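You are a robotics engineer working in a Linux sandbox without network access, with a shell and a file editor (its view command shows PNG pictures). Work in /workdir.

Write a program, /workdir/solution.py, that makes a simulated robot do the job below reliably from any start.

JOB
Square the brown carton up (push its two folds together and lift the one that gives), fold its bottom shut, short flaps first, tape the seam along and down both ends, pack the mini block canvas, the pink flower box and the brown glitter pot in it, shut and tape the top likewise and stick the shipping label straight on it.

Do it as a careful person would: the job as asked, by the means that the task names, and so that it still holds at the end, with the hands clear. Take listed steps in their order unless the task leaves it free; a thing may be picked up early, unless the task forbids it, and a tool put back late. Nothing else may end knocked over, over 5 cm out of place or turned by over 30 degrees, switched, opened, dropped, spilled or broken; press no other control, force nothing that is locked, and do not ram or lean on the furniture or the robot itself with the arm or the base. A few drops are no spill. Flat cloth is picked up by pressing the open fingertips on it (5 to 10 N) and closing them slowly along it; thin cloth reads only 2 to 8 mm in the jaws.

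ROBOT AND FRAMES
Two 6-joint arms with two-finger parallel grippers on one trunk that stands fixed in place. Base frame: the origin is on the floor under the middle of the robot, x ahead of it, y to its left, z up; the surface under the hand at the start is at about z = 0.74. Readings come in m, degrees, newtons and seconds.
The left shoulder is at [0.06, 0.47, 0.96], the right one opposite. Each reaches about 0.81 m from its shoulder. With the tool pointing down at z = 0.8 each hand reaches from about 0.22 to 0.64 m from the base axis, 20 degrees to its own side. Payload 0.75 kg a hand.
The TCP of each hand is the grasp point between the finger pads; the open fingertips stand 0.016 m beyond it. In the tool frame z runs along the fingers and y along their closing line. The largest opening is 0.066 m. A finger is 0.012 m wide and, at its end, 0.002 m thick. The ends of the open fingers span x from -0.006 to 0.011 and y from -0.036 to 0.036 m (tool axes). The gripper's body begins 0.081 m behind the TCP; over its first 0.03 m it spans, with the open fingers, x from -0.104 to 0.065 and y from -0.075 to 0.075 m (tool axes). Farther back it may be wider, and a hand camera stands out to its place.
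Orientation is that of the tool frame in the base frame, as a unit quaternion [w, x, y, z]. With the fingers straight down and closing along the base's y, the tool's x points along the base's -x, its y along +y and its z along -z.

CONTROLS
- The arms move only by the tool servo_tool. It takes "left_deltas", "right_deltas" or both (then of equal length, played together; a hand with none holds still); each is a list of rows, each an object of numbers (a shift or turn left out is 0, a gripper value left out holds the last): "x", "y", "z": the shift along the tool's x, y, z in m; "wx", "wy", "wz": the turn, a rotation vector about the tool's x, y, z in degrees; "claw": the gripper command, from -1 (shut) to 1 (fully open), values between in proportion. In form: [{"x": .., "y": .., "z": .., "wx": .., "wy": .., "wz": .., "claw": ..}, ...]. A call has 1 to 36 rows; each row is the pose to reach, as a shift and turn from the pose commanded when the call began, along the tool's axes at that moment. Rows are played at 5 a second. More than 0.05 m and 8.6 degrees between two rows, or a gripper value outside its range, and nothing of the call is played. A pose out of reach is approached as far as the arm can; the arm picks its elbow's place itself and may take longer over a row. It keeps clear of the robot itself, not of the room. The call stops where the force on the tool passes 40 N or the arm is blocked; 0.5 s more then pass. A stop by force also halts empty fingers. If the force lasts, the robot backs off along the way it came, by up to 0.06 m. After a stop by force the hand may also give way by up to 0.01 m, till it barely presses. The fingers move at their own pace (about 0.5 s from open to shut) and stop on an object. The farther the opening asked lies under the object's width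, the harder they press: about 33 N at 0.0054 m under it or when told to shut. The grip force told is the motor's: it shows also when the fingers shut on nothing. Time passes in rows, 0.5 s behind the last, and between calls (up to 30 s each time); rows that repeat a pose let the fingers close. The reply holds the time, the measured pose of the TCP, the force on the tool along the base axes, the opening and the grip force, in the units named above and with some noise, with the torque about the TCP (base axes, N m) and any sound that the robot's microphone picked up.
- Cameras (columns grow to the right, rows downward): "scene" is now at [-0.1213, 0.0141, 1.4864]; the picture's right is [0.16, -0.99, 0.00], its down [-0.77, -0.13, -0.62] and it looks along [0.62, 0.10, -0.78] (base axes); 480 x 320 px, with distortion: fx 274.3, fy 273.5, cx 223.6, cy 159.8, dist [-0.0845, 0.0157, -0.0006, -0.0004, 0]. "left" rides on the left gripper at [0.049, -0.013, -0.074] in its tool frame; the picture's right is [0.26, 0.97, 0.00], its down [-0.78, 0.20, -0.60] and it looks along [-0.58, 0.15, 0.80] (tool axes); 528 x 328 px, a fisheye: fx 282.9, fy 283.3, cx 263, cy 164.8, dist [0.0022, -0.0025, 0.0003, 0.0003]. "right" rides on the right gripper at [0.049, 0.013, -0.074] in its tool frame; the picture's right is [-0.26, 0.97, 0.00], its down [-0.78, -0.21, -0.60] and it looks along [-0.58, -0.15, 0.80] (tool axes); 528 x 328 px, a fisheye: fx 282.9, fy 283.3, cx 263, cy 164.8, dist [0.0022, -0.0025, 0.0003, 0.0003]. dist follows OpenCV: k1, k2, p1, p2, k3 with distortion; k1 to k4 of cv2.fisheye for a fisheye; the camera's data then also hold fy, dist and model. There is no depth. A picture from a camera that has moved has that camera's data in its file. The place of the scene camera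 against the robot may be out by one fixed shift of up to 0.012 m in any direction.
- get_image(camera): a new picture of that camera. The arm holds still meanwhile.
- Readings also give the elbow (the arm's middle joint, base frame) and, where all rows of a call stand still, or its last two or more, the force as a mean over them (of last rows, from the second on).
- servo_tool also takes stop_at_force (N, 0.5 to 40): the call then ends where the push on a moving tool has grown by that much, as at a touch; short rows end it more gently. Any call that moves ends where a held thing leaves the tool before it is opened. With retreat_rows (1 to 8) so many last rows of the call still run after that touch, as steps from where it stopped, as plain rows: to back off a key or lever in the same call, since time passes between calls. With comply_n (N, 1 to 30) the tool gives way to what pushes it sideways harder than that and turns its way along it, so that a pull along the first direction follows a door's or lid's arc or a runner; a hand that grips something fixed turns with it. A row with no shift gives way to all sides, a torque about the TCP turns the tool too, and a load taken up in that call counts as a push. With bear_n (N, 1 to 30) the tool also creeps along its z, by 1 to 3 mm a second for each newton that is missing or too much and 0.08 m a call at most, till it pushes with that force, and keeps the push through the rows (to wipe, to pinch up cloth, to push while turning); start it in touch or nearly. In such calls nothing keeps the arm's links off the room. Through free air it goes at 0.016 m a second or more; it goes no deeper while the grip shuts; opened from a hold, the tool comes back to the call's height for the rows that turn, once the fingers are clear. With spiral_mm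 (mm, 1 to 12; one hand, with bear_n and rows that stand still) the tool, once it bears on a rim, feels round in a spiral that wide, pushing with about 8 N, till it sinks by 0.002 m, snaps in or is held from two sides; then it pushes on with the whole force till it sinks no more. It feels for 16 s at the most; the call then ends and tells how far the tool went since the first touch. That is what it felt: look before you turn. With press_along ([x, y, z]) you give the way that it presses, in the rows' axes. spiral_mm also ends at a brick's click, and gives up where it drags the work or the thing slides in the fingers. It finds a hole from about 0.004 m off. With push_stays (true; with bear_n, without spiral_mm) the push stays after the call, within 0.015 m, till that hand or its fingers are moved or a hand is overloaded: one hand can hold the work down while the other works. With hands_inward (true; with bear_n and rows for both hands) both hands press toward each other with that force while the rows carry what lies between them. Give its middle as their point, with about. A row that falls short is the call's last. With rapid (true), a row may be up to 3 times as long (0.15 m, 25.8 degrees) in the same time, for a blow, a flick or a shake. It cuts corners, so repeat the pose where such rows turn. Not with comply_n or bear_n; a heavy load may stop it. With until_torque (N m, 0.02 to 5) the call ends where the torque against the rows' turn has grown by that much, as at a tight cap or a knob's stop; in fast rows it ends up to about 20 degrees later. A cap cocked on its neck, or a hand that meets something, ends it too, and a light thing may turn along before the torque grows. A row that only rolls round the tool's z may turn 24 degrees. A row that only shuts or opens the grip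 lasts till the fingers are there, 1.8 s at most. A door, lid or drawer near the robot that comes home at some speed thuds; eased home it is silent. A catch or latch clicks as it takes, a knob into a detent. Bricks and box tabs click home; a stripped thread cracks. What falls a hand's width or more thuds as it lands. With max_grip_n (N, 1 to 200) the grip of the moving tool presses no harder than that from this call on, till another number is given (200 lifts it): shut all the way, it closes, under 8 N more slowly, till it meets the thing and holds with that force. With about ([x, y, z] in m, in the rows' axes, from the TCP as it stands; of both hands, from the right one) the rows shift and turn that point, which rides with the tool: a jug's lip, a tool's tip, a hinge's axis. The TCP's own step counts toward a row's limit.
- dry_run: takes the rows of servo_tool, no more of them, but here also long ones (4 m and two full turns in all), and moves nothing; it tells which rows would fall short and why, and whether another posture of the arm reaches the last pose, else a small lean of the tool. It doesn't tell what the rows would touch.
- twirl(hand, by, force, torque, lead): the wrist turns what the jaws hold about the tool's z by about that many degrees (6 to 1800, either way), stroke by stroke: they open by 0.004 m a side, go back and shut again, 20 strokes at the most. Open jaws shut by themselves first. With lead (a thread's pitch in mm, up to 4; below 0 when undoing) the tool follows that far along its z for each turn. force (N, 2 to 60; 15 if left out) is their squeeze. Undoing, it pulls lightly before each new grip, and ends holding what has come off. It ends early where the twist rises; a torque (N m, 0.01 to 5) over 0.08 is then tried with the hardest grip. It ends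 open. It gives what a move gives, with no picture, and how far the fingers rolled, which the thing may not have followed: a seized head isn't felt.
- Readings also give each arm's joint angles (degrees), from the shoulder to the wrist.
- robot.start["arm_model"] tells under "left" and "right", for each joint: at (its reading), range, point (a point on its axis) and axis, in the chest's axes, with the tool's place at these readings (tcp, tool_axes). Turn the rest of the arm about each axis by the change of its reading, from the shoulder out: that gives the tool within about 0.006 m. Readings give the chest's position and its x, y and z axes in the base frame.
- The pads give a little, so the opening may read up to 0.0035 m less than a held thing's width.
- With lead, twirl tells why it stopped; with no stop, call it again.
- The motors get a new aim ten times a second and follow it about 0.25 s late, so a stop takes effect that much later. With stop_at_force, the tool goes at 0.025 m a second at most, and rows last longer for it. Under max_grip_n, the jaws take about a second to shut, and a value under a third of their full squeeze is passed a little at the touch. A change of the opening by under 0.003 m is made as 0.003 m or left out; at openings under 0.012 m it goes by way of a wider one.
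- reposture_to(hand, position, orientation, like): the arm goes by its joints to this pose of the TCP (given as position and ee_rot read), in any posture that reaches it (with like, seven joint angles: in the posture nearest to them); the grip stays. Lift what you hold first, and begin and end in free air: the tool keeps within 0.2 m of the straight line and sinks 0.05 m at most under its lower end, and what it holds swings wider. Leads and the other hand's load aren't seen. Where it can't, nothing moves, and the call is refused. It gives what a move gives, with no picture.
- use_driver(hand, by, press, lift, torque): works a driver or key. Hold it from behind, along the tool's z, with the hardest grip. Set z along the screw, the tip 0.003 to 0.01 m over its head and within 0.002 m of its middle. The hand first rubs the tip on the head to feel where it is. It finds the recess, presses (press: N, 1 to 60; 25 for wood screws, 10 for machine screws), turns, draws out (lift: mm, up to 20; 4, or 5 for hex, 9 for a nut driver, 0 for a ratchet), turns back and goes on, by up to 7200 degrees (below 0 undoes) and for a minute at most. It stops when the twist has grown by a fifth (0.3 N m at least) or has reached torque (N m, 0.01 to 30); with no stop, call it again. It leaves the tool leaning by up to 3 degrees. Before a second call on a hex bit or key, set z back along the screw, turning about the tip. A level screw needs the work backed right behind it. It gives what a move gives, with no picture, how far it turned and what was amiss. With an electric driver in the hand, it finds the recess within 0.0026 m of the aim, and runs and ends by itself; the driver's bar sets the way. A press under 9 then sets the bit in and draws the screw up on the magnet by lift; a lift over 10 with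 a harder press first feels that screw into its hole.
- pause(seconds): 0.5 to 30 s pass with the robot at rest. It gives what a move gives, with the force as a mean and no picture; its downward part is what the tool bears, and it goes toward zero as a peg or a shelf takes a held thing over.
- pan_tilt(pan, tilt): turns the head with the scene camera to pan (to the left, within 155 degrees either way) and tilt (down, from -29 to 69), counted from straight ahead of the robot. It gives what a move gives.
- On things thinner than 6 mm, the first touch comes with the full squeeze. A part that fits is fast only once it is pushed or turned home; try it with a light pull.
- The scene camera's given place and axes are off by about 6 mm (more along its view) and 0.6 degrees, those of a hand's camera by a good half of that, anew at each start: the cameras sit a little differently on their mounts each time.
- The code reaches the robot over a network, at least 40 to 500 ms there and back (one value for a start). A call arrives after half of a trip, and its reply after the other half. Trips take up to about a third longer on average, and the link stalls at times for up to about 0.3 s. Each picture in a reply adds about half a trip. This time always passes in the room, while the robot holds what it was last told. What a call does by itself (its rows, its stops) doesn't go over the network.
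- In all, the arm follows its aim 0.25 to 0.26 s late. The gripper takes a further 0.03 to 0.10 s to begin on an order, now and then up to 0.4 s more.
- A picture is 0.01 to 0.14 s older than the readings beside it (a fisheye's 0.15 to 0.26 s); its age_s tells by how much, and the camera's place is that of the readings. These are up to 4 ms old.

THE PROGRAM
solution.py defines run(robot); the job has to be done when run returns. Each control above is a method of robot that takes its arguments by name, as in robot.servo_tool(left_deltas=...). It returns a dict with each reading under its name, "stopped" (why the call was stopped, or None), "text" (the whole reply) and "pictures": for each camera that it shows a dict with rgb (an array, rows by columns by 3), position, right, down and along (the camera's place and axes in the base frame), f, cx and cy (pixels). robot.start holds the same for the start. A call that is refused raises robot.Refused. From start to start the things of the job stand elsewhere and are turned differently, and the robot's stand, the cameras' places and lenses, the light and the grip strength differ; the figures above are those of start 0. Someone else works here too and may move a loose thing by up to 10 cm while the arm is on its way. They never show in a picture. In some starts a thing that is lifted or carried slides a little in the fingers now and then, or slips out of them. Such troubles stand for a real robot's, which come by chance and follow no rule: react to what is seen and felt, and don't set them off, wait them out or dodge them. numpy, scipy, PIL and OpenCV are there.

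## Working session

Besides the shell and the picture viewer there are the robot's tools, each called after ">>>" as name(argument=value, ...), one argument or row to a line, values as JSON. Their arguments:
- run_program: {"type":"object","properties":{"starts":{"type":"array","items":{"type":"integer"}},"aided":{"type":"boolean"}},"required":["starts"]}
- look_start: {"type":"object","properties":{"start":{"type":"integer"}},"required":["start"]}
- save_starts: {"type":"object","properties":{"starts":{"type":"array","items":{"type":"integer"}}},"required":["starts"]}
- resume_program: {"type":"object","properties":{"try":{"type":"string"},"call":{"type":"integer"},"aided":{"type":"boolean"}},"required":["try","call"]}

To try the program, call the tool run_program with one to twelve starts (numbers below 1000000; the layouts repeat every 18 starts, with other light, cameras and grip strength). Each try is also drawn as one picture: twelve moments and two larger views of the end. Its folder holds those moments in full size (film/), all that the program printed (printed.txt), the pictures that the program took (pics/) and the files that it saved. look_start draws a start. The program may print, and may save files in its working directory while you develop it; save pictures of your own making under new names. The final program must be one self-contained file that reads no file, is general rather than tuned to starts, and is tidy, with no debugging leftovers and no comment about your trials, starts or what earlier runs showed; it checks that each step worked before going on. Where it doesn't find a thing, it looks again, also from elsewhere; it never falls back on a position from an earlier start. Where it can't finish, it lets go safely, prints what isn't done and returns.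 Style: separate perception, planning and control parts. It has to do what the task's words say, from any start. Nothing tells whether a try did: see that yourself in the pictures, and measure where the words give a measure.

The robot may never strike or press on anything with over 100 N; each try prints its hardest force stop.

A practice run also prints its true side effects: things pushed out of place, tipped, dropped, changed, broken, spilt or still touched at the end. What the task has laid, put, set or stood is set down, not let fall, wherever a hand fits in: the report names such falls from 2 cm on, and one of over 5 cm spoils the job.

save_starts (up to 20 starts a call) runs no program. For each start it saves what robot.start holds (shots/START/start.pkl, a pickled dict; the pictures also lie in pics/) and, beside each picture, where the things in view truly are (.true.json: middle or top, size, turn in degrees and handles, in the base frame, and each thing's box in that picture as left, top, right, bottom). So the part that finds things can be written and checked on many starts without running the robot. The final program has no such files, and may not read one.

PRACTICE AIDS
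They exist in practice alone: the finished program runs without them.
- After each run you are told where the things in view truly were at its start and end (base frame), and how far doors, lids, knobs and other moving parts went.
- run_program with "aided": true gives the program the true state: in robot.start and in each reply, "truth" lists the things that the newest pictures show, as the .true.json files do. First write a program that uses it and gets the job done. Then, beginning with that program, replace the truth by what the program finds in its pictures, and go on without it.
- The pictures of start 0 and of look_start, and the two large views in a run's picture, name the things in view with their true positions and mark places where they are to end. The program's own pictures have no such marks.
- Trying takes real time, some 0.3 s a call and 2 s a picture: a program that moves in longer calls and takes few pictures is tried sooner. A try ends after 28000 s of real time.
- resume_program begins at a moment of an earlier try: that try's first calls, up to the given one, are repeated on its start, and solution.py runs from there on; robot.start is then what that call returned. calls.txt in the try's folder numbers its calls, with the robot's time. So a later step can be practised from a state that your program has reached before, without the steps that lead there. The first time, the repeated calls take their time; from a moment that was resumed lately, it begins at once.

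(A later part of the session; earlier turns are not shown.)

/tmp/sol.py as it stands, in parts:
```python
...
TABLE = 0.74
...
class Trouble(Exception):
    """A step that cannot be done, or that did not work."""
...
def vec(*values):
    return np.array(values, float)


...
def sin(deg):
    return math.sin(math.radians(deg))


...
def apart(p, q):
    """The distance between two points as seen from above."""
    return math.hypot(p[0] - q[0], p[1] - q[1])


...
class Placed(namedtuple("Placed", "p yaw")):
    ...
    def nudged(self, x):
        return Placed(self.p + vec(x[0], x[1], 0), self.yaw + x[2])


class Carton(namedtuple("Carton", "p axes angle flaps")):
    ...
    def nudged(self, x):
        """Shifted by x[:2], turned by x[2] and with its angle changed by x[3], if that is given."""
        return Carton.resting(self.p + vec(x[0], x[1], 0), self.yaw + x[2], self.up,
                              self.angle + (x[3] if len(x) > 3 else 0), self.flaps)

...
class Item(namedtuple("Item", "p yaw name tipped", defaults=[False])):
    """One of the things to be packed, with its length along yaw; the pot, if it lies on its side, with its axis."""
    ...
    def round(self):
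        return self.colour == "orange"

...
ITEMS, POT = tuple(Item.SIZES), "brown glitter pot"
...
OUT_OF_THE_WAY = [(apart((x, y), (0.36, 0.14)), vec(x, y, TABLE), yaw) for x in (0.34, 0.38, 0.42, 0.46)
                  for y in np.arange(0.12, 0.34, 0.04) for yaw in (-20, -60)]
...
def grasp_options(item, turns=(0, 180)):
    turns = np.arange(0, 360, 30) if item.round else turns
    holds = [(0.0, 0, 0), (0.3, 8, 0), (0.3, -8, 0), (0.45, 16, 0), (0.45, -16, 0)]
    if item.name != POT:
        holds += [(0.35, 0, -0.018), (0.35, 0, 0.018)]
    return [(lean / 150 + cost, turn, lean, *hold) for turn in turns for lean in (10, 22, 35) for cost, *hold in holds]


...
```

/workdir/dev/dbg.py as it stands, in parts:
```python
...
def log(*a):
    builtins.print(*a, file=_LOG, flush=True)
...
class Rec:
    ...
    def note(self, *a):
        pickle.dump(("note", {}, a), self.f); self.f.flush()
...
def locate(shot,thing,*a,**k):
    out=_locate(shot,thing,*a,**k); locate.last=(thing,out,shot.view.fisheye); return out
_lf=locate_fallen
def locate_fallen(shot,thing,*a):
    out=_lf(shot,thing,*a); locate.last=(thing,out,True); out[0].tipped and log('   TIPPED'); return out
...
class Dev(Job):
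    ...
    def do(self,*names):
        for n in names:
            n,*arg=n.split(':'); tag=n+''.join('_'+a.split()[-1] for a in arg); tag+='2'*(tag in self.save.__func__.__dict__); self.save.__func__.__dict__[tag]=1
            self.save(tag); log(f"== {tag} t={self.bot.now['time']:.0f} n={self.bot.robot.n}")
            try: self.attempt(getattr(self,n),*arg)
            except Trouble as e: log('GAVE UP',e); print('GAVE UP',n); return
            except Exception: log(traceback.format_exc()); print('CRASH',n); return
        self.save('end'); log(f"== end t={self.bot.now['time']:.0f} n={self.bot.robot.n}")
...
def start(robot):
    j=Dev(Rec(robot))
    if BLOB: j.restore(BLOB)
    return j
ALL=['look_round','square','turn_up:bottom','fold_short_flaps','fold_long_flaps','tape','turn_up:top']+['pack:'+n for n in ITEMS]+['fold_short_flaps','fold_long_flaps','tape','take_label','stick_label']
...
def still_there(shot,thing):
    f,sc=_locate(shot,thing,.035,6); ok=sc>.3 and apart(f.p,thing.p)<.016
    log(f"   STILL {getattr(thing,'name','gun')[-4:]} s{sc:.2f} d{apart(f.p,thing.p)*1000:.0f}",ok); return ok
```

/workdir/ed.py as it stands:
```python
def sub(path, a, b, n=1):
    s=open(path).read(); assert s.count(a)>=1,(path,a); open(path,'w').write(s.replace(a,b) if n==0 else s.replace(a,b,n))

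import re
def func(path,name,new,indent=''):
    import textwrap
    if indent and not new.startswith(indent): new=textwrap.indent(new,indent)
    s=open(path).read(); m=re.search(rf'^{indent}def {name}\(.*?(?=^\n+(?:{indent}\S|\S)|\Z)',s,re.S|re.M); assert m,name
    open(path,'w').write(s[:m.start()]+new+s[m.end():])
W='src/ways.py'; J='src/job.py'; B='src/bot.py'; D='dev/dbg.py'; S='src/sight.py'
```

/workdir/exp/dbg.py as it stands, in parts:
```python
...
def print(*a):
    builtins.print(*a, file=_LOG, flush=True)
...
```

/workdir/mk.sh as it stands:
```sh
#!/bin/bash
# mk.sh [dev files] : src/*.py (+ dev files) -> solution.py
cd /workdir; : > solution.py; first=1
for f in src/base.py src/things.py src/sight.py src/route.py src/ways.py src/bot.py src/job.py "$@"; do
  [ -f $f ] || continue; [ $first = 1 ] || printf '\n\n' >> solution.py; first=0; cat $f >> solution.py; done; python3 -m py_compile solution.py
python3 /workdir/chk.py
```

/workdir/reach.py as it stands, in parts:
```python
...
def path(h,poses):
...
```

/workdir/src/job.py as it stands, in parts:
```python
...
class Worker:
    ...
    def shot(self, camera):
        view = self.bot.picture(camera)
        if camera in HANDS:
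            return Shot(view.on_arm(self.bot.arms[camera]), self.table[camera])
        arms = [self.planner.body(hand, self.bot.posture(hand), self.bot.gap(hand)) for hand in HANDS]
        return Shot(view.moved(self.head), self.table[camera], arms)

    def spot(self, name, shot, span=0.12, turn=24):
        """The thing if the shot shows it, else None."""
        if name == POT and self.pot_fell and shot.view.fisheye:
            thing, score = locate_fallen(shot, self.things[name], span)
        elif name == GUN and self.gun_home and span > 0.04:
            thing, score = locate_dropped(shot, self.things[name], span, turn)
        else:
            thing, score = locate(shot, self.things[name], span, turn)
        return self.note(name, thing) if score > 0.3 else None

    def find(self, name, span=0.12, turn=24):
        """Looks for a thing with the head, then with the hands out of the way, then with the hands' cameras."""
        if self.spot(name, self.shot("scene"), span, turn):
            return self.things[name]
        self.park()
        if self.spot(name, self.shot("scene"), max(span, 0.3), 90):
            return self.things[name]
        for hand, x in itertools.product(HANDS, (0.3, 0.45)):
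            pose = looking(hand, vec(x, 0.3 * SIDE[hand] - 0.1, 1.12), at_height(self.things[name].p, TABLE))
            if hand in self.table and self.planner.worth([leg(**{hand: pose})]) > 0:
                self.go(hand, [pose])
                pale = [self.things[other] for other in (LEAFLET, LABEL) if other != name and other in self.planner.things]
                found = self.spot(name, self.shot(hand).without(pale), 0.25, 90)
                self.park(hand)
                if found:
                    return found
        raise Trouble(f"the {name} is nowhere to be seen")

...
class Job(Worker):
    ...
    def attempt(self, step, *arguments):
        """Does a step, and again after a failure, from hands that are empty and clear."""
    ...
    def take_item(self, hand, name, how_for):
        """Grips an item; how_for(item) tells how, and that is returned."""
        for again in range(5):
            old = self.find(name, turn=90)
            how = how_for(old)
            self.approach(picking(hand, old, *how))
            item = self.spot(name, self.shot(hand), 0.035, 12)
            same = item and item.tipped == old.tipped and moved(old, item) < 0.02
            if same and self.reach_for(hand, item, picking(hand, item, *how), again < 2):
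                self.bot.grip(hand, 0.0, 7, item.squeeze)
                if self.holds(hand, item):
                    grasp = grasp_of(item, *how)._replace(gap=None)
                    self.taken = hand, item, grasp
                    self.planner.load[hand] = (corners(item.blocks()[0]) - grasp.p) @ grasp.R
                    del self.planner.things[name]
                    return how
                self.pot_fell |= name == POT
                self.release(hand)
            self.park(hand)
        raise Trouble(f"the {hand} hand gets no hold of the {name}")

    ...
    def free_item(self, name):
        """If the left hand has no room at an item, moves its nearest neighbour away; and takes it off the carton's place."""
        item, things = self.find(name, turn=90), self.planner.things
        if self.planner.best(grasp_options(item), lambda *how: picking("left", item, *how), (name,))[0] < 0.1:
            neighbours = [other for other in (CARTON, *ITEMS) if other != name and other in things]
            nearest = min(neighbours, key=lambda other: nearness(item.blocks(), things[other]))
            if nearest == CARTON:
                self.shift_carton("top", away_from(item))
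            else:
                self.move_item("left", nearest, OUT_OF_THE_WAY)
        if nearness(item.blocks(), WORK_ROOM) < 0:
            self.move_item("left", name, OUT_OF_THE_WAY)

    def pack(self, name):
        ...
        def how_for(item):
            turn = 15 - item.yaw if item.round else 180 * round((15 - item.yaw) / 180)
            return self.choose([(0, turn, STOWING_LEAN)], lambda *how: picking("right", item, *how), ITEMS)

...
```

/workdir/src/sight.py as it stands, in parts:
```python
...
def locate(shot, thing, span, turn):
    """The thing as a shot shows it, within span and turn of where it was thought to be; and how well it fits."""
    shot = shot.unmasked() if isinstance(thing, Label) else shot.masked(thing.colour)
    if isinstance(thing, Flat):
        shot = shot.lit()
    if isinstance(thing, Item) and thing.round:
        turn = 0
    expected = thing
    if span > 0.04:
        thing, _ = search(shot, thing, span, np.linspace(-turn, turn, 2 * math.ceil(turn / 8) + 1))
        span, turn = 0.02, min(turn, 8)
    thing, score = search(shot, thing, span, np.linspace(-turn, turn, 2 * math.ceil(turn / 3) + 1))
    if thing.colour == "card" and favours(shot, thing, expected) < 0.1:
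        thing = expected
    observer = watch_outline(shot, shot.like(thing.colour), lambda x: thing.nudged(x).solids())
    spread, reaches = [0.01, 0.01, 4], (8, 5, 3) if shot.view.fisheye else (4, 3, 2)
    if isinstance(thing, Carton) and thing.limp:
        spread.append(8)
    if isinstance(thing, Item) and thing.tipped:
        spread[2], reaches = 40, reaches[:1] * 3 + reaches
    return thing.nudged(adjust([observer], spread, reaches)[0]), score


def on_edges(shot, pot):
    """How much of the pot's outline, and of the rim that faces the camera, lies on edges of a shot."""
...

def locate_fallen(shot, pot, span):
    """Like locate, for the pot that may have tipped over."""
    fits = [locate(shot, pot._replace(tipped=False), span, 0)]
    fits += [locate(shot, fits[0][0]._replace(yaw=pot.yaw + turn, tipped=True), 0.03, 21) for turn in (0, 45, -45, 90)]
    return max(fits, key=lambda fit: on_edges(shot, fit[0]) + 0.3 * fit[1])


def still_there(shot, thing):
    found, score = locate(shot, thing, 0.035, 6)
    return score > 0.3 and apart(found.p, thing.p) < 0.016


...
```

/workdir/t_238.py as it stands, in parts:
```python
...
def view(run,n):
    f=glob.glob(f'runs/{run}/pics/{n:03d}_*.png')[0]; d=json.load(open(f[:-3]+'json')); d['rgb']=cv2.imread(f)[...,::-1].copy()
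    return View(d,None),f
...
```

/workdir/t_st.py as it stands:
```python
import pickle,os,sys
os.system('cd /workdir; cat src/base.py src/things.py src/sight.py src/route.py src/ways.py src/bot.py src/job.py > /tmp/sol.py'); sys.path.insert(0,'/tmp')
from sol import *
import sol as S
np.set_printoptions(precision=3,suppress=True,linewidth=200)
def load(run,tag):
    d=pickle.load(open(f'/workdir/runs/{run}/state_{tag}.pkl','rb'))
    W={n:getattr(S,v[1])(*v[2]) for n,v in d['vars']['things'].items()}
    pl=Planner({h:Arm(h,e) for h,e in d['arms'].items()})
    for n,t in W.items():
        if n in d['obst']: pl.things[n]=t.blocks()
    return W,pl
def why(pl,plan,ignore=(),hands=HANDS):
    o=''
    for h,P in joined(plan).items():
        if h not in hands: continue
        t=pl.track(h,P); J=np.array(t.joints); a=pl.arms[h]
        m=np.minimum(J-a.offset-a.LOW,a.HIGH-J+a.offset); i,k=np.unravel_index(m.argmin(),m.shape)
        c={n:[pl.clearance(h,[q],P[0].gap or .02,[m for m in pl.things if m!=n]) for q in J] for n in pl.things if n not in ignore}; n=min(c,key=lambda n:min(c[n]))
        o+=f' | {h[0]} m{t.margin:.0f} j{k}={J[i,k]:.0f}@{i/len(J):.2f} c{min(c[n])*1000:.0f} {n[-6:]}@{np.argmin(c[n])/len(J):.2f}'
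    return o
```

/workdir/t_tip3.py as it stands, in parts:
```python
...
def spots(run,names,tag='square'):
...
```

>>> run_program(
  starts=[238,242,7],
  aided=true,
)

```text
start 238: the program ran to its end; ended at 236 s after 156 calls; force stops 0; side effects: none; picture: runs/154_start238/film.png
truly, at the start (base frame, m): mini block canvas middle [0.368, -0.006, 0.757], turned -172.0 degrees; brown carton inside top [0.435, -0.19, 0.823], turned -90.0 degrees; pink flower box middle [0.5, 0.171, 0.757], turned -3.0 degrees; brown glitter pot middle [0.449, -0.041, 0.76], turned 13.0 degrees; shipping label middle [0.595, 0.075, 0.815], turned -90.0 degrees; brown carton front bottom flap middle [0.389, -0.19, 0.742], turned to 0.0 degrees (shut 90.0, open 0.0); brown carton left bottom flap middle [0.393, -0.16, 0.748], turned to 0.0 degrees (shut 90.0, open 0.0); brown carton back bottom flap middle [0.389, -0.35, 0.751], turned to 0.0 degrees (shut 90.0, open 0.0); brown carton left wall middle [0.485, -0.16, 0.748], turned to 2.0 degrees (shut 90.0, open 0.0); brown carton back wall middle [0.485, -0.35, 0.751], turned to 178.0 degrees (shut 90.0, open 0.0); brown carton left top flap middle [0.577, -0.16, 0.748], turned to 0.0 degrees (shut 90.0, open 0.0); brown carton front top flap middle [0.581, -0.19, 0.742], turned to 0.0 degrees (shut 90.0, open 0.0); brown carton back top flap middle [0.581, -0.35, 0.751], turned to 0.0 degrees (shut 90.0, open 0.0); label feeder middle [0.621, 0.075, 0.777], turned -90.0 degrees; carton leaflet middle [0.809, -0.27, 0.873], turned -90.0 degrees
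truly, at the end (base frame, m): mini block canvas middle [0.343, 0.154, 0.757], turned -111.0 degrees; brown carton inside top [0.396, -0.153, 0.823], turned -93.0 degrees; pink flower box middle [0.463, 0.116, 0.757], turned 70.0 degrees; brown glitter pot middle [0.384, 0.234, 0.76], turned -7.0 degrees; shipping label middle [0.595, 0.075, 0.815], turned -90.0 degrees; brown carton right bottom flap middle [0.343, -0.34, 0.745], turned to -0.0 degrees (shut 90.0, open 0.0); brown carton back bottom flap middle [0.341, -0.31, 0.751], turned to 0.0 degrees (shut 90.0, open 0.0); brown carton right wall middle [0.436, -0.345, 0.745], turned to 2.0 degrees (shut 90.0, open 0.0); brown carton back wall middle [0.437, -0.315, 0.751], turned to 178.0 degrees (shut 90.0, open 0.0); red tape gun middle [0.521, -0.606, 0.769], turned 7.0 degrees; brown carton back top flap middle [0.533, -0.32, 0.751], turned to 0.0 degrees (shut 90.0, open 0.0); label feeder middle [0.621, 0.075, 0.777], turned -90.0 degrees
truly, parts that move: brown carton front bottom flap turns from 90 (shut) to 0 (open) degrees: 0 at the start, 0 to 0 on the way, 0 at the end; brown carton left bottom flap turns from 90 (shut) to 0 (open) degrees: 0 at the start, 0 to 0 on the way, 0 at the end; brown carton back bottom flap turns from 90 (shut) to 0 (open) degrees: 0 at the start, 0 to 0 on the way, 0 at the end; brown carton left wall turns from 90 (shut) to 0 (open) degrees: 2 at the start, 2 to 2 on the way, 2 at the end; brown carton back wall turns from 90 (shut) to 0 (open) degrees: 178 at the start, 178 to 178 on the way, 178 at the end; brown carton left top flap turns from 90 (shut) to 0 (open) degrees: 0 at the start, 0 to 0 on the way, 0 at the end; brown carton front top flap turns from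 90 (shut) to 0 (open) degrees: 0 at the start, 0 to 0 on the way, 0 at the end; brown carton back top flap turns from 90 (shut) to 0 (open) degrees: 0 at the start, 0 to 0 on the way, 0 at the end

start 242: the program ran to its end; ended at 287 s after 165 calls; force stops 0; side effects: none; picture: runs/154_start242/film.png
truly, at the start (base frame, m): brown carton middle [0.398, -0.131, 0.742], turned -56.0 degrees; mini block canvas middle [0.378, 0.075, 0.757], turned 105.0 degrees; brown carton inside top [0.357, -0.159, 0.823], turned -56.0 degrees; pink flower box middle [0.366, 0.199, 0.757], turned 122.0 degrees; brown glitter pot middle [0.486, 0.058, 0.76], turned -24.0 degrees; shipping label middle [0.595, 0.144, 0.815], turned -64.0 degrees; brown carton front bottom flap middle [0.318, -0.185, 0.742], turned to 0.0 degrees (shut 90.0, open 0.0); brown carton left bottom flap middle [0.305, -0.158, 0.748], turned to 0.0 degrees (shut 90.0, open 0.0); brown carton back bottom flap middle [0.407, -0.318, 0.751], turned to 0.0 degrees (shut 90.0, open 0.0); brown carton left wall middle [0.382, -0.106, 0.748], turned to 2.0 degrees (shut 90.0, open 0.0); brown carton back wall middle [0.487, -0.264, 0.751], turned to 178.0 degrees (shut 90.0, open 0.0); brown carton left top flap middle [0.458, -0.055, 0.748], turned to 0.0 degrees (shut 90.0, open 0.0); brown carton front top flap middle [0.478, -0.078, 0.742], turned to 0.0 degrees (shut 90.0, open 0.0); brown carton back top flap middle [0.567, -0.211, 0.751], turned to 0.0 degrees (shut 90.0, open 0.0); label feeder middle [0.618, 0.155, 0.777], turned -64.0 degrees; red tape gun middle [0.478, -0.475, 0.769], turned 7.0 degrees
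truly, at the end (base frame, m): brown carton middle [0.42, -0.077, 0.742], turned -87.0 degrees; mini block canvas middle [0.423, 0.123, 0.757], turned 30.0 degrees; brown carton inside top [0.37, -0.08, 0.823], turned -87.0 degrees; pink flower box middle [0.463, 0.245, 0.757], turned 71.0 degrees; brown glitter pot middle [0.342, 0.204, 0.76], turned -45.0 degrees; shipping label middle [0.595, 0.144, 0.815], turned -64.0 degrees; red tape gun middle [0.473, -0.491, 0.769], turned 2.0 degrees; brown carton right bottom flap middle [0.337, -0.271, 0.745], turned to 0.0 degrees (shut 90.0, open 0.0); brown carton back bottom flap middle [0.331, -0.242, 0.751], turned to 0.0 degrees (shut 90.0, open 0.0); brown carton right wall middle [0.429, -0.267, 0.745], turned to 2.0 degrees (shut 90.0, open 0.0); brown carton back wall middle [0.428, -0.237, 0.751], turned to 178.0 degrees (shut 90.0, open 0.0); brown carton right top flap middle [0.521, -0.262, 0.745], turned to -0.0 degrees (shut 90.0, open 0.0); label feeder middle [0.618, 0.155, 0.777], turned -64.0 degrees; brown carton back top flap middle [0.524, -0.232, 0.751], turned to 0.0 degrees (shut 90.0, open 0.0); brown carton left bottom flap middle [0.326, -0.052, 0.748], turned to 0.0 degrees (shut 90.0, open 0.0); brown carton left wall middle [0.418, -0.047, 0.748], turned to 2.0 degrees (shut 90.0, open 0.0)
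truly, parts that move: brown carton front bottom flap turns from 90 (shut) to 0 (open) degrees: 0 at the start, 0 to 0 on the way, 0 at the end; brown carton left bottom flap turns from 90 (shut) to 0 (open) degrees: 0 at the start, 0 to 0 on the way, 0 at the end; brown carton back bottom flap turns from 90 (shut) to 0 (open) degrees: 0 at the start, 0 to 0 on the way, 0 at the end; brown carton left wall turns from 90 (shut) to 0 (open) degrees: 2 at the start, 2 to 2 on the way, 2 at the end; brown carton back wall turns from 90 (shut) to 0 (open) degrees: 178 at the start, 178 to 178 on the way, 178 at the end; brown carton left top flap turns from 90 (shut) to 0 (open) degrees: 0 at the start, 0 to 0 on the way, 0 at the end; brown carton front top flap turns from 90 (shut) to 0 (open) degrees: 0 at the start, 0 to 0 on the way, 0 at the end; brown carton back top flap turns from 90 (shut) to 0 (open) degrees: 0 at the start, 0 to 0 on the way, 0 at the end

start 7: the program ran to its end; ended at 254 s after 154 calls; force stops 0; side effects: none; picture: runs/154_start7/film.png
truly, at the start (base frame, m): brown carton middle [0.435, -0.122, 0.742], turned -97.0 degrees; mini block canvas middle [0.516, 0.05, 0.757], turned -101.0 degrees; brown carton inside top [0.386, -0.116, 0.823], turned -97.0 degrees; pink flower box middle [0.45, 0.194, 0.757], turned 22.0 degrees; brown glitter pot middle [0.358, 0.074, 0.76], turned -139.0 degrees; shipping label middle [0.584, 0.172, 0.815], turned -79.0 degrees; brown carton front bottom flap middle [0.34, -0.11, 0.742], turned to 0.0 degrees (shut 90.0, open 0.0); brown carton back bottom flap middle [0.319, -0.268, 0.751], turned to 0.0 degrees (shut 90.0, open 0.0); brown carton back wall middle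 [0.414, -0.281, 0.751], turned to 178.0 degrees (shut 90.0, open 0.0); brown carton left bottom flap middle [0.347, -0.08, 0.748], turned to 0.0 degrees (shut 90.0, open 0.0); brown carton left wall middle [0.439, -0.093, 0.748], turned to 2.0 degrees (shut 90.0, open 0.0); brown carton front top flap middle [0.531, -0.135, 0.742], turned to 0.0 degrees (shut 90.0, open 0.0); brown carton left top flap middle [0.531, -0.105, 0.748], turned to 0.0 degrees (shut 90.0, open 0.0); brown carton back top flap middle [0.51, -0.293, 0.751], turned to 0.0 degrees (shut 90.0, open 0.0); label feeder middle [0.61, 0.177, 0.777], turned -79.0 degrees; carton leaflet middle [0.723, -0.143, 0.873], turned -82.0 degrees
truly, at the end (base frame, m): brown carton middle [0.429, -0.091, 0.742], turned -96.0 degrees; mini block canvas middle [0.338, 0.282, 0.757], turned -110.0 degrees; brown carton inside top [0.38, -0.086, 0.823], turned -96.0 degrees; pink flower box middle [0.457, 0.124, 0.757], turned 71.0 degrees; brown glitter pot middle [0.337, 0.164, 0.76], turned -158.0 degrees; shipping label middle [0.584, 0.172, 0.815], turned -79.0 degrees; red tape gun middle [0.48, -0.49, 0.769], turned 1.0 degrees; brown carton right bottom flap middle [0.318, -0.271, 0.745], turned to -0.0 degrees (shut 90.0, open 0.0); brown carton right wall middle [0.41, -0.28, 0.745], turned to 2.0 degrees (shut 90.0, open 0.0); brown carton back bottom flap middle [0.317, -0.24, 0.751], turned to 0.0 degrees (shut 90.0, open 0.0); brown carton back wall middle [0.413, -0.25, 0.751], turned to 178.0 degrees (shut 90.0, open 0.0); brown carton right top flap middle [0.502, -0.289, 0.745], turned to -0.0 degrees (shut 90.0, open 0.0); brown carton back top flap middle [0.509, -0.26, 0.751], turned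 to 0.0 degrees (shut 90.0, open 0.0); label feeder middle [0.61, 0.177, 0.777], turned -79.0 degrees; brown carton left bottom flap middle [0.341, -0.052, 0.748], turned to 0.0 degrees (shut 90.0, open 0.0)
truly, parts that move: brown carton front bottom flap turns from 90 (shut) to 0 (open) degrees: 0 at the start, 0 to 0 on the way, 0 at the end; brown carton back bottom flap turns from 90 (shut) to 0 (open) degrees: 0 at the start, 0 to 0 on the way, 0 at the end; brown carton back wall turns from 90 (shut) to 0 (open) degrees: 178 at the start, 178 to 178 on the way, 178 at the end; brown carton left bottom flap turns from 90 (shut) to 0 (open) degrees: 0 at the start, 0 to 0 on the way, 0 at the end; brown carton left wall turns from 90 (shut) to 0 (open) degrees: 2 at the start, 2 to 2 on the way, 2 at the end; brown carton front top flap turns from 90 (shut) to 0 (open) degrees: 0 at the start, 0 to 0 on the way, 0 at the end; brown carton left top flap turns from 90 (shut) to 0 (open) degrees: 0 at the start, 0 to 0 on the way, 0 at the end; brown carton back top flap turns from 90 (shut) to 0 (open) degrees: 0 at the start, 0 to 0 on the way, 0 at the end
```

```bash
cd /workdir && for d in runs/154_*; do echo $d; grep -E "STILL|TROU|!!" $d/log.txt | cut -c1-100 | tr '\n' ';'; echo; done
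```

```text
runs/154_start238
   STILL nvas s0.73 d1 True;   STILL  pot s0.83 d1 True;   STILL gun s0.44 d1 True;   STILL nvas s0.78 d1 True;   STILL  box s0.72 d0 True;   STILL  pot s0.32 d51 False;   STILL  pot s0.87 d0 True;
runs/154_start242
   STILL nvas s0.74 d1 True;   STILL  pot s0.75 d0 True;   STILL gun s0.32 d3 True;   STILL nvas s0.81 d0 True;   STILL  box s0.75 d0 True;   STILL  pot s0.78 d1 True;
runs/154_start7
   STILL  pot s0.84 d0 True;   STILL nvas s0.61 d1 True;   !! call 96 STOP short;   STILL gun s0.40 d2 True;   STILL nvas s0.78 d0 True;   STILL  box s0.73 d1 True;   STILL  pot s0.83 d0 True;
```

```bash
cd /workdir && sed -i 's/return score > 0.3 and apart(found.p/return score > 0.18 and apart(found.p/' src/sight.py && sed -i 's/ok=sc>.3 and/ok=sc>.18 and/' dev/dbg.py && cat > dev/x_tip.py <<'E'
def run(robot):
    j=start(robot); j.do('look_round','make_room')
    for yaw in (50,95,140):
        j.pot_fell=True
        try:
            j.attempt(j.move_item,'left',POT,[(0,vec(x,y,TABLE),yaw+f) for x,y in ((.42,.29),(.36,.3),(.43,.08)) for f in (0,-180)])
            j.note(POT,j.things[POT]._replace(tipped=False,yaw=0)); j.pot_fell=False; log('FORGOT',yaw)
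            j.attempt(j.move_item,'left',POT,OUT_OF_THE_WAY)
        except Trouble as e: print(e)
    j.do(*ALL[1:])
E
./mk.sh dev/dbg.py dev/x_tip.py
```

```text
(no output)
```

>>> resume_program(
  try="148_start238",
  call=73,
  aided=true,
)

```text
start 238: the program ran to its end; ended at 902 s after 502 calls; force stops 0; side effects: none; picture: runs/155_start238/film.png
truly, at the start (base frame, m): mini block canvas middle [0.368, -0.006, 0.757], turned -172.0 degrees; brown carton inside top [0.435, -0.19, 0.823], turned -90.0 degrees; pink flower box middle [0.5, 0.171, 0.757], turned -3.0 degrees; brown glitter pot middle [0.449, -0.041, 0.76], turned 13.0 degrees; shipping label middle [0.595, 0.075, 0.815], turned -90.0 degrees; brown carton front bottom flap middle [0.389, -0.19, 0.742], turned to 0.0 degrees (shut 90.0, open 0.0); brown carton left bottom flap middle [0.393, -0.16, 0.748], turned to 0.0 degrees (shut 90.0, open 0.0); brown carton back bottom flap middle [0.389, -0.35, 0.751], turned to 0.0 degrees (shut 90.0, open 0.0); brown carton left wall middle [0.485, -0.16, 0.748], turned to 2.0 degrees (shut 90.0, open 0.0); brown carton back wall middle [0.485, -0.35, 0.751], turned to 178.0 degrees (shut 90.0, open 0.0); brown carton left top flap middle [0.577, -0.16, 0.748], turned to 0.0 degrees (shut 90.0, open 0.0); brown carton front top flap middle [0.581, -0.19, 0.742], turned to 0.0 degrees (shut 90.0, open 0.0); brown carton back top flap middle [0.581, -0.35, 0.751], turned to 0.0 degrees (shut 90.0, open 0.0); label feeder middle [0.621, 0.075, 0.777], turned -90.0 degrees; carton leaflet middle [0.809, -0.27, 0.873], turned -90.0 degrees
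truly, at the end (base frame, m): brown carton middle [0.438, -0.151, 0.742], turned -92.0 degrees; mini block canvas middle [0.347, 0.194, 0.757], turned -151.0 degrees; brown carton inside top [0.389, -0.149, 0.823], turned -92.0 degrees; pink flower box middle [0.5, 0.171, 0.757], turned -3.0 degrees; brown glitter pot middle [0.428, 0.285, 0.766], turned 45.0 degrees; shipping label middle [0.595, 0.075, 0.815], turned -90.0 degrees; brown carton right bottom flap middle [0.339, -0.337, 0.745], turned to -0.0 degrees (shut 90.0, open 0.0); brown carton back bottom flap middle [0.336, -0.307, 0.751], turned to 0.0 degrees (shut 90.0, open 0.0); brown carton right wall middle [0.432, -0.341, 0.745], turned to 2.0 degrees (shut 90.0, open 0.0); red tape gun middle [0.514, -0.611, 0.769], turned 10.0 degrees; brown carton back wall middle [0.433, -0.31, 0.751], turned to 178.0 degrees (shut 90.0, open 0.0); brown carton right top flap middle [0.524, -0.344, 0.745], turned to -0.0 degrees (shut 90.0, open 0.0); brown carton back top flap middle [0.529, -0.314, 0.751], turned to 0.0 degrees (shut 90.0, open 0.0); label feeder middle [0.621, 0.075, 0.777], turned -90.0 degrees
truly, parts that move: brown carton front bottom flap turns from 90 (shut) to 0 (open) degrees: 0 at the start, 0 to 0 on the way, 0 at the end; brown carton left bottom flap turns from 90 (shut) to 0 (open) degrees: 0 at the start, 0 to 0 on the way, 0 at the end; brown carton back bottom flap turns from 90 (shut) to 0 (open) degrees: 0 at the start, 0 to 0 on the way, 0 at the end; brown carton left wall turns from 90 (shut) to 0 (open) degrees: 2 at the start, 2 to 2 on the way, 2 at the end; brown carton back wall turns from 90 (shut) to 0 (open) degrees: 178 at the start, 178 to 178 on the way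, 178 at the end; brown carton left top flap turns from 90 (shut) to 0 (open) degrees: 0 at the start, 0 to 0 on the way, 0 at the end; brown carton front top flap turns from 90 (shut) to 0 (open) degrees: 0 at the start, 0 to 0 on the way, 0 at the end; brown carton back top flap turns from 90 (shut) to 0 (open) degrees: 0 at the start, 0 to 0 on the way, 0 at the end
trouble: the left hand has no room or no reach for the brown glitter 
trouble: the left hand has no room or no reach for the brown glitter 
trouble: the left hand has no room or no reach for the brown glitter 
trouble: the left hand gets no hold of the brown glitter pot
trouble: the left hand gets no hold of the brown glitter pot
trouble: the left hand gets no hold of the brown glitter pot
trouble: the left hand gets no hold of the brown glitter pot
trouble: the brown glitter pot is nowhere to be seen
trouble: the brown glitter pot is nowhere to be seen
trouble: the brown glitter pot is nowhere to be seen
trouble: the brown glitter pot is nowhere to be seen
trouble: the brown glitter pot is nowhere to be seen
the brown glitter pot is nowhere to be seen
trouble: the brown glitter pot is nowhere to be seen
trouble: the brown glitter pot is nowhere to be seen
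trouble: the brown glitter pot is nowhere to be seen
trouble: the brown glitter pot is nowhere to be seen
trouble: the brown glitter pot is nowhere to be seen
GAVE UP square
```

```bash
cd /workdir && grep -E "pot|TROU|!!|TIPP|FORG|GAVE|== (end|tape)" runs/155_start238/log.txt | sed 's/err.*//; s/   see //; s/er pot//' | cut -c1-70 | tr '\n' ';' | tr -s ' ' | cut -c1-4200; ./mk.sh
```

```text
n=46 [ 0.476 -0.039] 0 s0.52 ;n=51 [ 0.477 -0.04 ] 0 s0.52 ;n=52 [ 0.477 -0.041] 0 s0.52 ;n=54 * [ 0.48 -0.032] 0 s0.82 ; STILL pot s0.78 d9 True;n=62 [ 0.487 -0.057] 0 s0.67 ; TIPPED;n=64 * [ 0.507 -0.06 ] -0 s0.73 ;n=66 [ 0.5 -0.061] -70 s0.78 ; TIPPED;n=68 * [ 0.505 -0.059] 3 s0.69 ;n=70 [ 0.496 -0.06 ] 64 s0.78 ;TROUBLE n=70 t=236 the left hand has no room or no reach for the brown;n=76 [ 0.497 -0.06 ] 64 s0.79 ;n=77 [ 0.496 -0.059] 64 s0.79 ;TROUBLE n=77 t=236 the left hand has no room or no reach for the brown;n=83 [ 0.495 -0.059] 64 s0.79 ;n=84 [ 0.496 -0.059] 63 s0.79 ;TROUBLE n=84 t=236 the left hand has no room or no reach for the brown;n=90 [ 0.497 -0.06 ] 63 s0.79 ;n=91 [ 0.501 -0.061] -18 s0.79 ; TIPPED;n=93 * [ 0.506 -0.059] -1 s0.69 ; STILL pot s0.75 d1 True;n=115 [0.42 0.285] -29 s0.79 ;== end t=287 n=115;n=116 [0.421 0.285] -30 s0.79 ; TIPPED;n=118 * [0.421 0.288] -20 s0.68 ; STILL pot s0.82 d1 True;FORGOT 50;n=129 [0.408 0.277] -0 s0.58 ;n=131 * [0.413 0.291] 0 s0.62 ; STILL pot s0.54 d4 True;n=142 [0.419 0.259] -20 s0.59 ; TIPPED;n=144 * [0.432 0.272] 49 s0.76 ;n=146 [0.429 0.265] -49 s0.87 ; TIPPED;n=148 * [0.431 0.273] 49 s0.83 ;n=150 [0.428 0.266] -42 s0.87 ; TIPPED;n=152 * [0.431 0.272] 50 s0.73 ;n=154 [0.429 0.264] -49 s0.86 ; TIPPED;n=156 * [0.431 0.273] 49 s0.70 ;n=158 [0.429 0.265] -49 s0.86 ; TIPPED;n=160 * [0.431 0.273] 49 s0.50 ;TROUBLE n=161 t=357 the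 left hand gets no hold of the brown glitt;n=163 [0.429 0.264] -48 s0.87 ; TIPPED;n=165 * [0.431 0.273] 49 s0.63 ;n=167 [0.429 0.267] -40 s0.86 ; TIPPED;n=169 * [0.431 0.272] 51 s0.72 ;n=171 [0.427 0.266] -40 s0.87 ; TIPPED;n=173 * [0.431 0.272] 51 s0.62 ;n=175 [0.428 0.264] -49 s0.87 ; TIPPED;n=177 * [0.431 0.273] 49 s0.66 ;n=179 [0.429 0.265] -45 s0.87 ; TIPPED;n=181 * [0.431 0.273] 49 s0.77 ;TROUBLE n=182 t=384 the left hand gets no hold of the brown glitt;n=184 [0.429 0.265] -49 s0.87 ; TIPPED;n=186 * [0.432 0.273] 49 s0.55 ;n=188 [0.429 0.265] -48 s0.87 ; TIPPED;n=190 * [0.432 0.273] 49 s0.88 ;n=192 [0.429 0.264] -50 s0.87 ; TIPPED;n=194 * [0.431 0.273] 49 s0.75 ;n=196 [0.429 0.264] -50 s0.87 ; TIPPED;n=198 * [0.431 0.273] 50 s0.47 ;n=200 [0.428 0.265] -43 s0.87 ; TIPPED;n=202 * [0.431 0.273] 49 s0.61 ;TROUBLE n=203 t=412 the left hand gets no hold of the brown glitt;n=205 [0.428 0.267] -37 s0.87 ; TIPPED;n=207 * [0.433 0.271] 47 s0.52 ;n=209 [0.429 0.265] -49 s0.87 ; TIPPED;n=211 * [0.431 0.273] 49 s0.85 ;n=213 [0.428 0.266] -43 s0.87 ; TIPPED;n=215 * [0.431 0.272] 50 s0.63 ;n=217 [0.429 0.264] -49 s0.87 ; TIPPED;n=219 * [0.431 0.273] 49 s0.55 ;n=221 [0.429 0.265] -49 s0.87 ; TIPPED;n=223 * [0.432 0.273] 49 s0.47 ;TROUBLE n=224 t=440 the left hand gets no hold of the brown glitt;n=226 [0.429 0.267] 49 s0.88 ; TIPPED;n=228 * [0.432 0.272] 47 s0.91 ; STILL pot s0.84 d1 True;FORGOT 95;n=240 [0.42 0.284] -0 s0.36 ;n=242 * [0.42 0.288] 0 s0.60 ; STILL pot s0.39 d2 True;n=250 [0.419 0.284] 0 s0.37 ; TIPPED;n=252 * [0.421 0.291] 96 s0.89 ;n=254 [0.419 0.285] 100 s0.87 ; TIPPED;n=257 * [0.422 0.29 ] 93 s0.92 ;n=268 [0.379 0.117] -62 s0.80 ; TIPPED;n=270 * [0.379 0.118] -57 s0.93 ; STILL pot s0.73 d2 True;FORGOT 140;n=281 [0.454 0.384] 0 s0.15 ;n=282 [0.562 0.038] 0 s0.19 ;n=284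 * [0.532 0.172] 0 s0.19 ;n=288 * [0.286 0.262] 0 s0.21 ;n=292 * [0.58 0.168] 0 s0.17 ;n=295 * [0.418 0.264] 0 s0.24 ;TROUBLE n=296 t=562 the brown glitt is nowhere to be seen;n=298 [0.454 0.384] 0 s0.15 ;n=299 [0.562 0.038] 0 s0.19 ;n=301 * [0.534 0.174] 0 s0.20 ;n=305 * [0.286 0.262] 0 s0.21 ;n=309 * [0.26 0.108] 0 s0.24 ;n=312 * [0.654 0.124] 0 s0.15 ;TROUBLE n=313 t=595 the brown glitt is nowhere to be seen;n=315 [0.454 0.384] 0 s0.15 ;n=316 [0.562 0.038] 0 s0.19 ;n=318 * [0.532 0.174] 0 s0.20 ;n=322 * [0.288 0.262] 0 s0.21 ;n=326 * [0.58 0.168] 0 s0.16 ;n=329 * [0.419 0.262] 0 s0.23 ;TROUBLE n=330 t=627 the brown glitt is nowhere to be seen;n=332 [0.454 0.384] 0 s0.15 ;n=333 [0.56 0.04] 0 s0.19 ;n=335 * [0.342 0.406] 0 s0.22 ;n=339 * [0.286 0.26 ] 0 s0.21 ;n=343 * [0.58 0.168] 0 s0.17 ;n=346 * [0.418 0.264] 0 s0.21 ;TROUBLE n=347 t=659 the brown glitt is nowhere to be seen;n=349 [0.454 0.384] 0 s0.15 ;n=350 [0.562 0.038] 0 s0.20 ;n=352 * [0.344 0.41 ] 0 s0.21 ;n=356 * [0
```

```bash
cd /workdir && python3 - <<'E'
from ed import *
func(S,'locate_fallen','''def locate_fallen(shot, pot, span):
    """Like locate, for the pot that may have tipped over. Only a hand's camera shows which way it lies."""
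    upright, (lying, score) = (locate(shot, pot._replace(tipped=tipped), span, 0) for tipped in (False, True))
    lying, score = lying._replace(yaw=pot.yaw), score - 0.2
    if not shot.view.fisheye:
        return (lying, score) if pot.tipped or upright[1] < 0.3 else upright
    fits = [upright] + [(locate(shot, lying.nudged((0, 0, turn)), 0.02, 21)[0], score) for turn in (0, 45, -45, 90)]
    return max(fits, key=lambda fit: on_edges(shot, fit[0]) + min(fit[1], 0.3) * 3)
''','')
sub(S,"    if isinstance(thing, Item) and thing.tipped:\n","    if isinstance(thing, Item) and thing.tipped and shot.view.fisheye:\n")
sub(J,"if name == POT and self.pot_fell and shot.view.fisheye:","if name == POT and self.pot_fell:")
sub(J,'''        raise Trouble(f"the {name} is nowhere to be seen")''','''        self.pot_fell |= name == POT
        raise Trouble(f"the {name} is nowhere to be seen")''')
sub(J,"same = item and item.tipped == old.tipped and moved","same = item and (old.tipped or not item.tipped) and moved")
sub(J,'''            turn = 15 - item.yaw if item.round else 180 * round((15 - item.yaw) / 180)
''','''            step = 1 if item.round else 90 if item.tipped else 180
            turn = step * round((15 - item.yaw) / step)
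''')
func(W,'grasp_options','''def grasp_options(item):
    turns = range(0, 360, 30 if item.round else 90 if item.tipped else 180)
    holds = [(0.0, 0, 0), (0.3, 8, 0), (0.3, -8, 0), (0.45, 16, 0), (0.45, -16, 0)]
    if item.name != POT:
        holds += [(0.35, 0, -0.018), (0.35, 0, 0.018)]
    return [(lean / 150 + cost + 0.5 * item.tipped * abs(sin(turn)), turn, lean, *hold)
            for turn in turns for lean in (10, 22, 35) for cost, *hold in holds]
''','')
E
grep -n "grasp_options(" src/*.py | cut -c1-110
cat > t_tip4.py <<'E'
from t_tip3 import *
def two(run):
    out=[]
    try:
      for n,cam,sh,o,t in spots(run,[POT],'make_room' if run[:3]=='155' else 'pack_pot'):
        if run[:3]=='155' and (165<n<235 or n>300) or (not t or t['centre'][2]<.7) and run[:3]!='155': continue
        old=Item(*o[3]); f,sc=locate_fallen(sh,old,.12 if cam=='scene' else .25 if n>280 and run[:3]=='155' else .035)
        c=t['centre'] if t else [.428,.285,.766]
        out.append((run,n,cam[0],c[2]>.763,bool(f.tipped),round(sc,2),round(apart(f.p,np.array(c))*1000),round(f.yaw)))
    except FileNotFoundError as e: pass
    return out
if __name__=='__main__':
    runs=[os.path.basename(r) for p in sys.argv[1:] for r in sorted(glob.glob(f'runs/{p}_start*'))]
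    R=sum(Pool(2).map(two,runs),[])
    U=[r for r in R if not r[3]]; print('upright',len(U),'bad',[r for r in U if r[4] or r[5]<.3 or r[6]>20][:8])
    print('lying',*[f"{r[1]}{r[2]}{'T' if r[4] else 'U'} s{r[5]} d{r[6]} y{r[7]};" for r in R if r[3] and (r[0][:3]=='155' or r[2]!='s')])
E
time python3 t_tip4.py 155 127 132 139 140
```

```text
src/job.py:739:        if self.planner.best(grasp_options(item), lambda *how: picking("left", item, *how), (na
src/ways.py:508:def grasp_options(item):
src/ways.py:523:    grasps = [(cost + 1 - planner.worth(picking(hand, item, *how), (item.name,)), *how) for co
upright 312 bad [('127_start58', 47, 's', False, True, -0.03, 145, 0), ('132_start71', 49, 's', False, True, -0.01, 212, 0)]
lying 46sT s-0.01 d116 y0; 51sU s0.52 d24 y0; 52sU s0.52 d23 y0; 54lT s0.4 d8 y-33; 62sU s0.67 d24 y0; 64lT s0.49 d4 y-1; 66sT s0.59 d10 y0; 68lT s0.44 d7 y3; 70sT s0.58 d10 y3; 76sT s0.58 d15 y64; 77sT s0.58 d16 y64; 83sT s0.58 d14 y64; 84sT s0.58 d15 y64; 90sT s0.57 d15 y63; 91sT s0.57 d14 y63; 93lT s0.46 d6 y0; 115sT s0.59 d9 y-20; 116sT s0.59 d9 y-29; 118lT s0.45 d9 y-20; 129sU s0.58 d21 y0; 131lT s0.47 d7 y56; 142sU s0.59 d21 y-20; 144lT s0.45 d8 y49; 146sT s0.67 d9 y49; 148lT s0.47 d9 y49; 150sT s0.67 d9 y49; 152lT s0.39 d9 y50; 154sT s0.67 d9 y50; 156lT s0.37 d9 y49; 158sT s0.67 d9 y49; 160lT s0.23 d9 y-131; 163sT s0.67 d9 y49; 165lT s0.32 d10 y49; 240sU s0.36 d7 y0; 242lT s0.51 d8 y97; 250sU s0.37 d9 y0; 252lT s0.52 d9 y96; 254sT s0.66 d8 y96; 257lT s0.71 d8 y93; 268sT s0.59 d7 y-60; 270lT s0.71 d8 y-56; 281sT s0.52 d12 y0; 282sT s0.52 d12 y0; 284lT s0.5 d7 y-39; 288lT s0.53 d8 y-40; 292rT s0.57 d13 y-35; 295rT s0.58 d126 y-22; 298sT s0.51 d12 y0; 299sT s0.51 d11 y0; 478lU s0.56 d26 y0; 483lT s0.5 d6 y-70; 486lT s0.43 d8 y-64; 496lT s0.58 d8 y91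; 499lT s0.53 d6 y98; 509lT s0.5 d5 y-86; 519lT s0.49 d8 y-81; 524lT s0.48 d8 y-80; 527lT s0.32 d7 y87; 537lT s0.39 d5 y101; 540lT s0.35 d11 y99;
real	0m48.792s
user	1m32.827s
sys	0m1.854s
```

```bash
cd /workdir && python3 - <<'E'
from ed import *
sub(S,"score - 0.2\n","score - 0.2 * (span > 0.04)\n")
E
./mk.sh dev/dbg.py dev/x_tip.py
```

```text
(no output)
```

>>> resume_program(
  try="148_start238",
  call=73,
  aided=true,
)

```text
start 238: the program ran to its end; ended at 1905 s after 967 calls; force stops 0; side effects: order label is still touched; picture: runs/156_start238/film.png
truly, at the start (base frame, m): mini block canvas middle [0.368, -0.006, 0.757], turned -172.0 degrees; brown carton inside top [0.435, -0.19, 0.823], turned -90.0 degrees; pink flower box middle [0.5, 0.171, 0.757], turned -3.0 degrees; brown glitter pot middle [0.449, -0.041, 0.76], turned 13.0 degrees; shipping label middle [0.595, 0.075, 0.815], turned -90.0 degrees; brown carton front bottom flap middle [0.389, -0.19, 0.742], turned to 0.0 degrees (shut 90.0, open 0.0); brown carton left bottom flap middle [0.393, -0.16, 0.748], turned to 0.0 degrees (shut 90.0, open 0.0); brown carton back bottom flap middle [0.389, -0.35, 0.751], turned to 0.0 degrees (shut 90.0, open 0.0); brown carton left wall middle [0.485, -0.16, 0.748], turned to 2.0 degrees (shut 90.0, open 0.0); brown carton back wall middle [0.485, -0.35, 0.751], turned to 178.0 degrees (shut 90.0, open 0.0); brown carton left top flap middle [0.577, -0.16, 0.748], turned to 0.0 degrees (shut 90.0, open 0.0); brown carton front top flap middle [0.581, -0.19, 0.742], turned to 0.0 degrees (shut 90.0, open 0.0); brown carton back top flap middle [0.581, -0.35, 0.751], turned to 0.0 degrees (shut 90.0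, open 0.0); label feeder middle [0.621, 0.075, 0.777], turned -90.0 degrees; carton leaflet middle [0.809, -0.27, 0.873], turned -90.0 degrees
truly, at the end (base frame, m): brown carton middle [0.465, -0.174, 0.797], turned -68.0 degrees; shipping label middle [0.325, 0.288, 0.941], turned -26.0 degrees; brown carton right top flap middle [0.415, -0.274, 0.843], turned to 98.3 degrees (shut 90.0, open 0.0); brown carton right wall middle [0.431, -0.311, 0.797], turned to 87.6 degrees (shut 90.0, open 0.0); brown carton back top flap middle [0.353, -0.226, 0.853], turned to 90.4 degrees (shut 90.0, open 0.0); brown carton back wall middle [0.315, -0.241, 0.797], turned to 92.4 degrees (shut 90.0, open 0.0); red tape gun middle [0.518, -0.604, 0.769], turned 5.0 degrees; brown carton front top flap middle [0.427, -0.189, 0.853], turned to 90.4 degrees (shut 90.0, open 0.0); brown carton left top flap middle [0.365, -0.141, 0.847], turned to 93.4 degrees (shut 90.0, open 0.0); label feeder middle [0.621, 0.075, 0.777], turned -90.0 degrees
truly, parts that move: brown carton front bottom flap turns from 90 (shut) to 0 (open) degrees: 0 at the start, 0 to 90.4 on the way, 90.1 at the end; brown carton left bottom flap turns from 90 (shut) to 0 (open) degrees: 0 at the start, 0 to 164.7 on the way, 89.8 at the end; brown carton back bottom flap turns from 90 (shut) to 0 (open) degrees: 0 at the start, -0.1 to 90.5 on the way, 90.1 at the end; brown carton left wall turns from 90 (shut) to 0 (open) degrees: 2 at the start, 2 to 135 on the way, 87.6 at the end; brown carton back wall turns from 90 (shut) to 0 (open) degrees: 178 at the start, 45 to 178 on the way, 92.4 at the end; brown carton left top flap turns from 90 (shut) to 0 (open) degrees: 0 at the start, 0 to 163.2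 on the way, 93.4 at the end; brown carton front top flap turns from 90 (shut) to 0 (open) degrees: 0 at the start, -0.2 to 90.4 on the way, 90.4 at the end; brown carton back top flap turns from 90 (shut) to 0 (open) degrees: 0 at the start, -1.9 to 90.5 on the way, 90.4 at the end
trouble: the brown glitter pot is nowhere to be seen
trouble: the brown carton keeps moving
trouble: the brown carton keeps moving
trouble: the brown carton keeps moving
trouble: the brown carton keeps moving
trouble: the brown carton keeps moving
GAVE UP stick_label
```

```bash
cd /workdir && grep -E "pot\*|TROU|!!|FORG|GAVE|== (end|tape|pack)|STILL.*(gun|False)|inside orange" runs/156_start238/log.txt | sed 's/err.*//; s/   see //; s/er pot//; s/\[.*\]//' | cut -c1-70 | tr '\n' ';' | tr -s ' ' | cut -c1-2200; ./mk.sh
```

```text
n=54 * -0 s0.82 ;n=62 * -0 s0.67 ;n=64 * 5 s0.74 ;n=66 * 5 s0.59 ;n=68 * 10 s0.58 ;n=89 * -290 s0.65 ;== end t=264 n=89;n=90 * -290 s0.66 ;n=92 * -292 s0.88 ;FORGOT 50;n=105 * -0 s0.66 ;n=116 * -20 s0.59 ;n=118 * 45 s0.80 ;n=120 * 45 s0.66 ;n=122 * 44 s0.94 ;FORGOT 95;n=136 * -0 s0.61 ;n=144 * -0 s0.41 ;n=146 * 93 s0.73 ;n=148 * 93 s0.67 ;n=151 * 90 s0.91 ;n=162 * -60 s0.58 ;n=164 * -61 s0.72 ;FORGOT 140;n=178 * 0 s0.21 ;n=182 * 0 s0.21 ;n=186 * 0 s0.17 ;n=189 * 0 s0.20 ;TROUBLE n=190 t=435 the brown glitt is nowhere to be seen;n=192 * 0 s0.51 ;n=194 * -39 s0.62 ;n=196 * -39 s0.61 ;n=198 * -40 s0.75 ;n=213 * -60 s0.61 ;n=214 * -60 s0.61 ;n=216 * -61 s0.83 ;n=230 * -20 s0.61 ; !! call 308 STOP stopped in row 3 (right hand): the held thing left; !! call 309 STOP stopped in row 1 (right hand): the held thing left; !! call 310 STOP stopped in row 2 (right hand): the held thing left; !! call 311 STOP stopped in row 1 (right hand): the held thing left; !! call 312 STOP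 stopped in row 1 (right hand): the held thing left; !! call 313 STOP stopped in row 1 (right hand): the held thing left; !! call 321 STOP stopped in row 7 (right hand): the held thing left;== tape t=733 n=360; STILL gun s0.41 d1 True;== pack_canvas t=997 n=510;n=513 * -20 s0.62 ; inside orange 8;== pack_box t=1058 n=546;n=548 * -20 s0.61 ; inside orange 11;== pack_pot t=1122 n=581;n=583 * -20 s0.60 ;n=585 * -21 s0.85 ;n=596 * 0 s0.60 ;n=598 * 87 s0.77 ;n=600 * 87 s0.58 ;n=602 * 101 s0.81 ; inside orange 27; !! call 647 STOP stopped in row 7 (right hand): the held thing left; !! call 649 STOP stopped in row 2 (right hand): the held thing left; !! call 650 STOP stopped in row 11 (right hand): the held thing lef; !! call 651 STOP stopped in row 1 (right hand): the held thing left; !! call 652 STOP stopped in row 1 (right hand): the held thing left;== tape2 t=1352 n=698; STILL gun s0.41 d1 True;TROUBLE n=834 t=1597 the brown carton keeps moving;TROUBLE n=867 t=1674 the brown carton keeps moving;TROUBLE n=900 t=1751 the brown carton keeps moving;TROUBLE n=933 t=1828 the brown carton keeps moving;TROUBLE n=966 t=1905 the brown carton keeps moving;GAVE UP the brown carton keeps moving;
```

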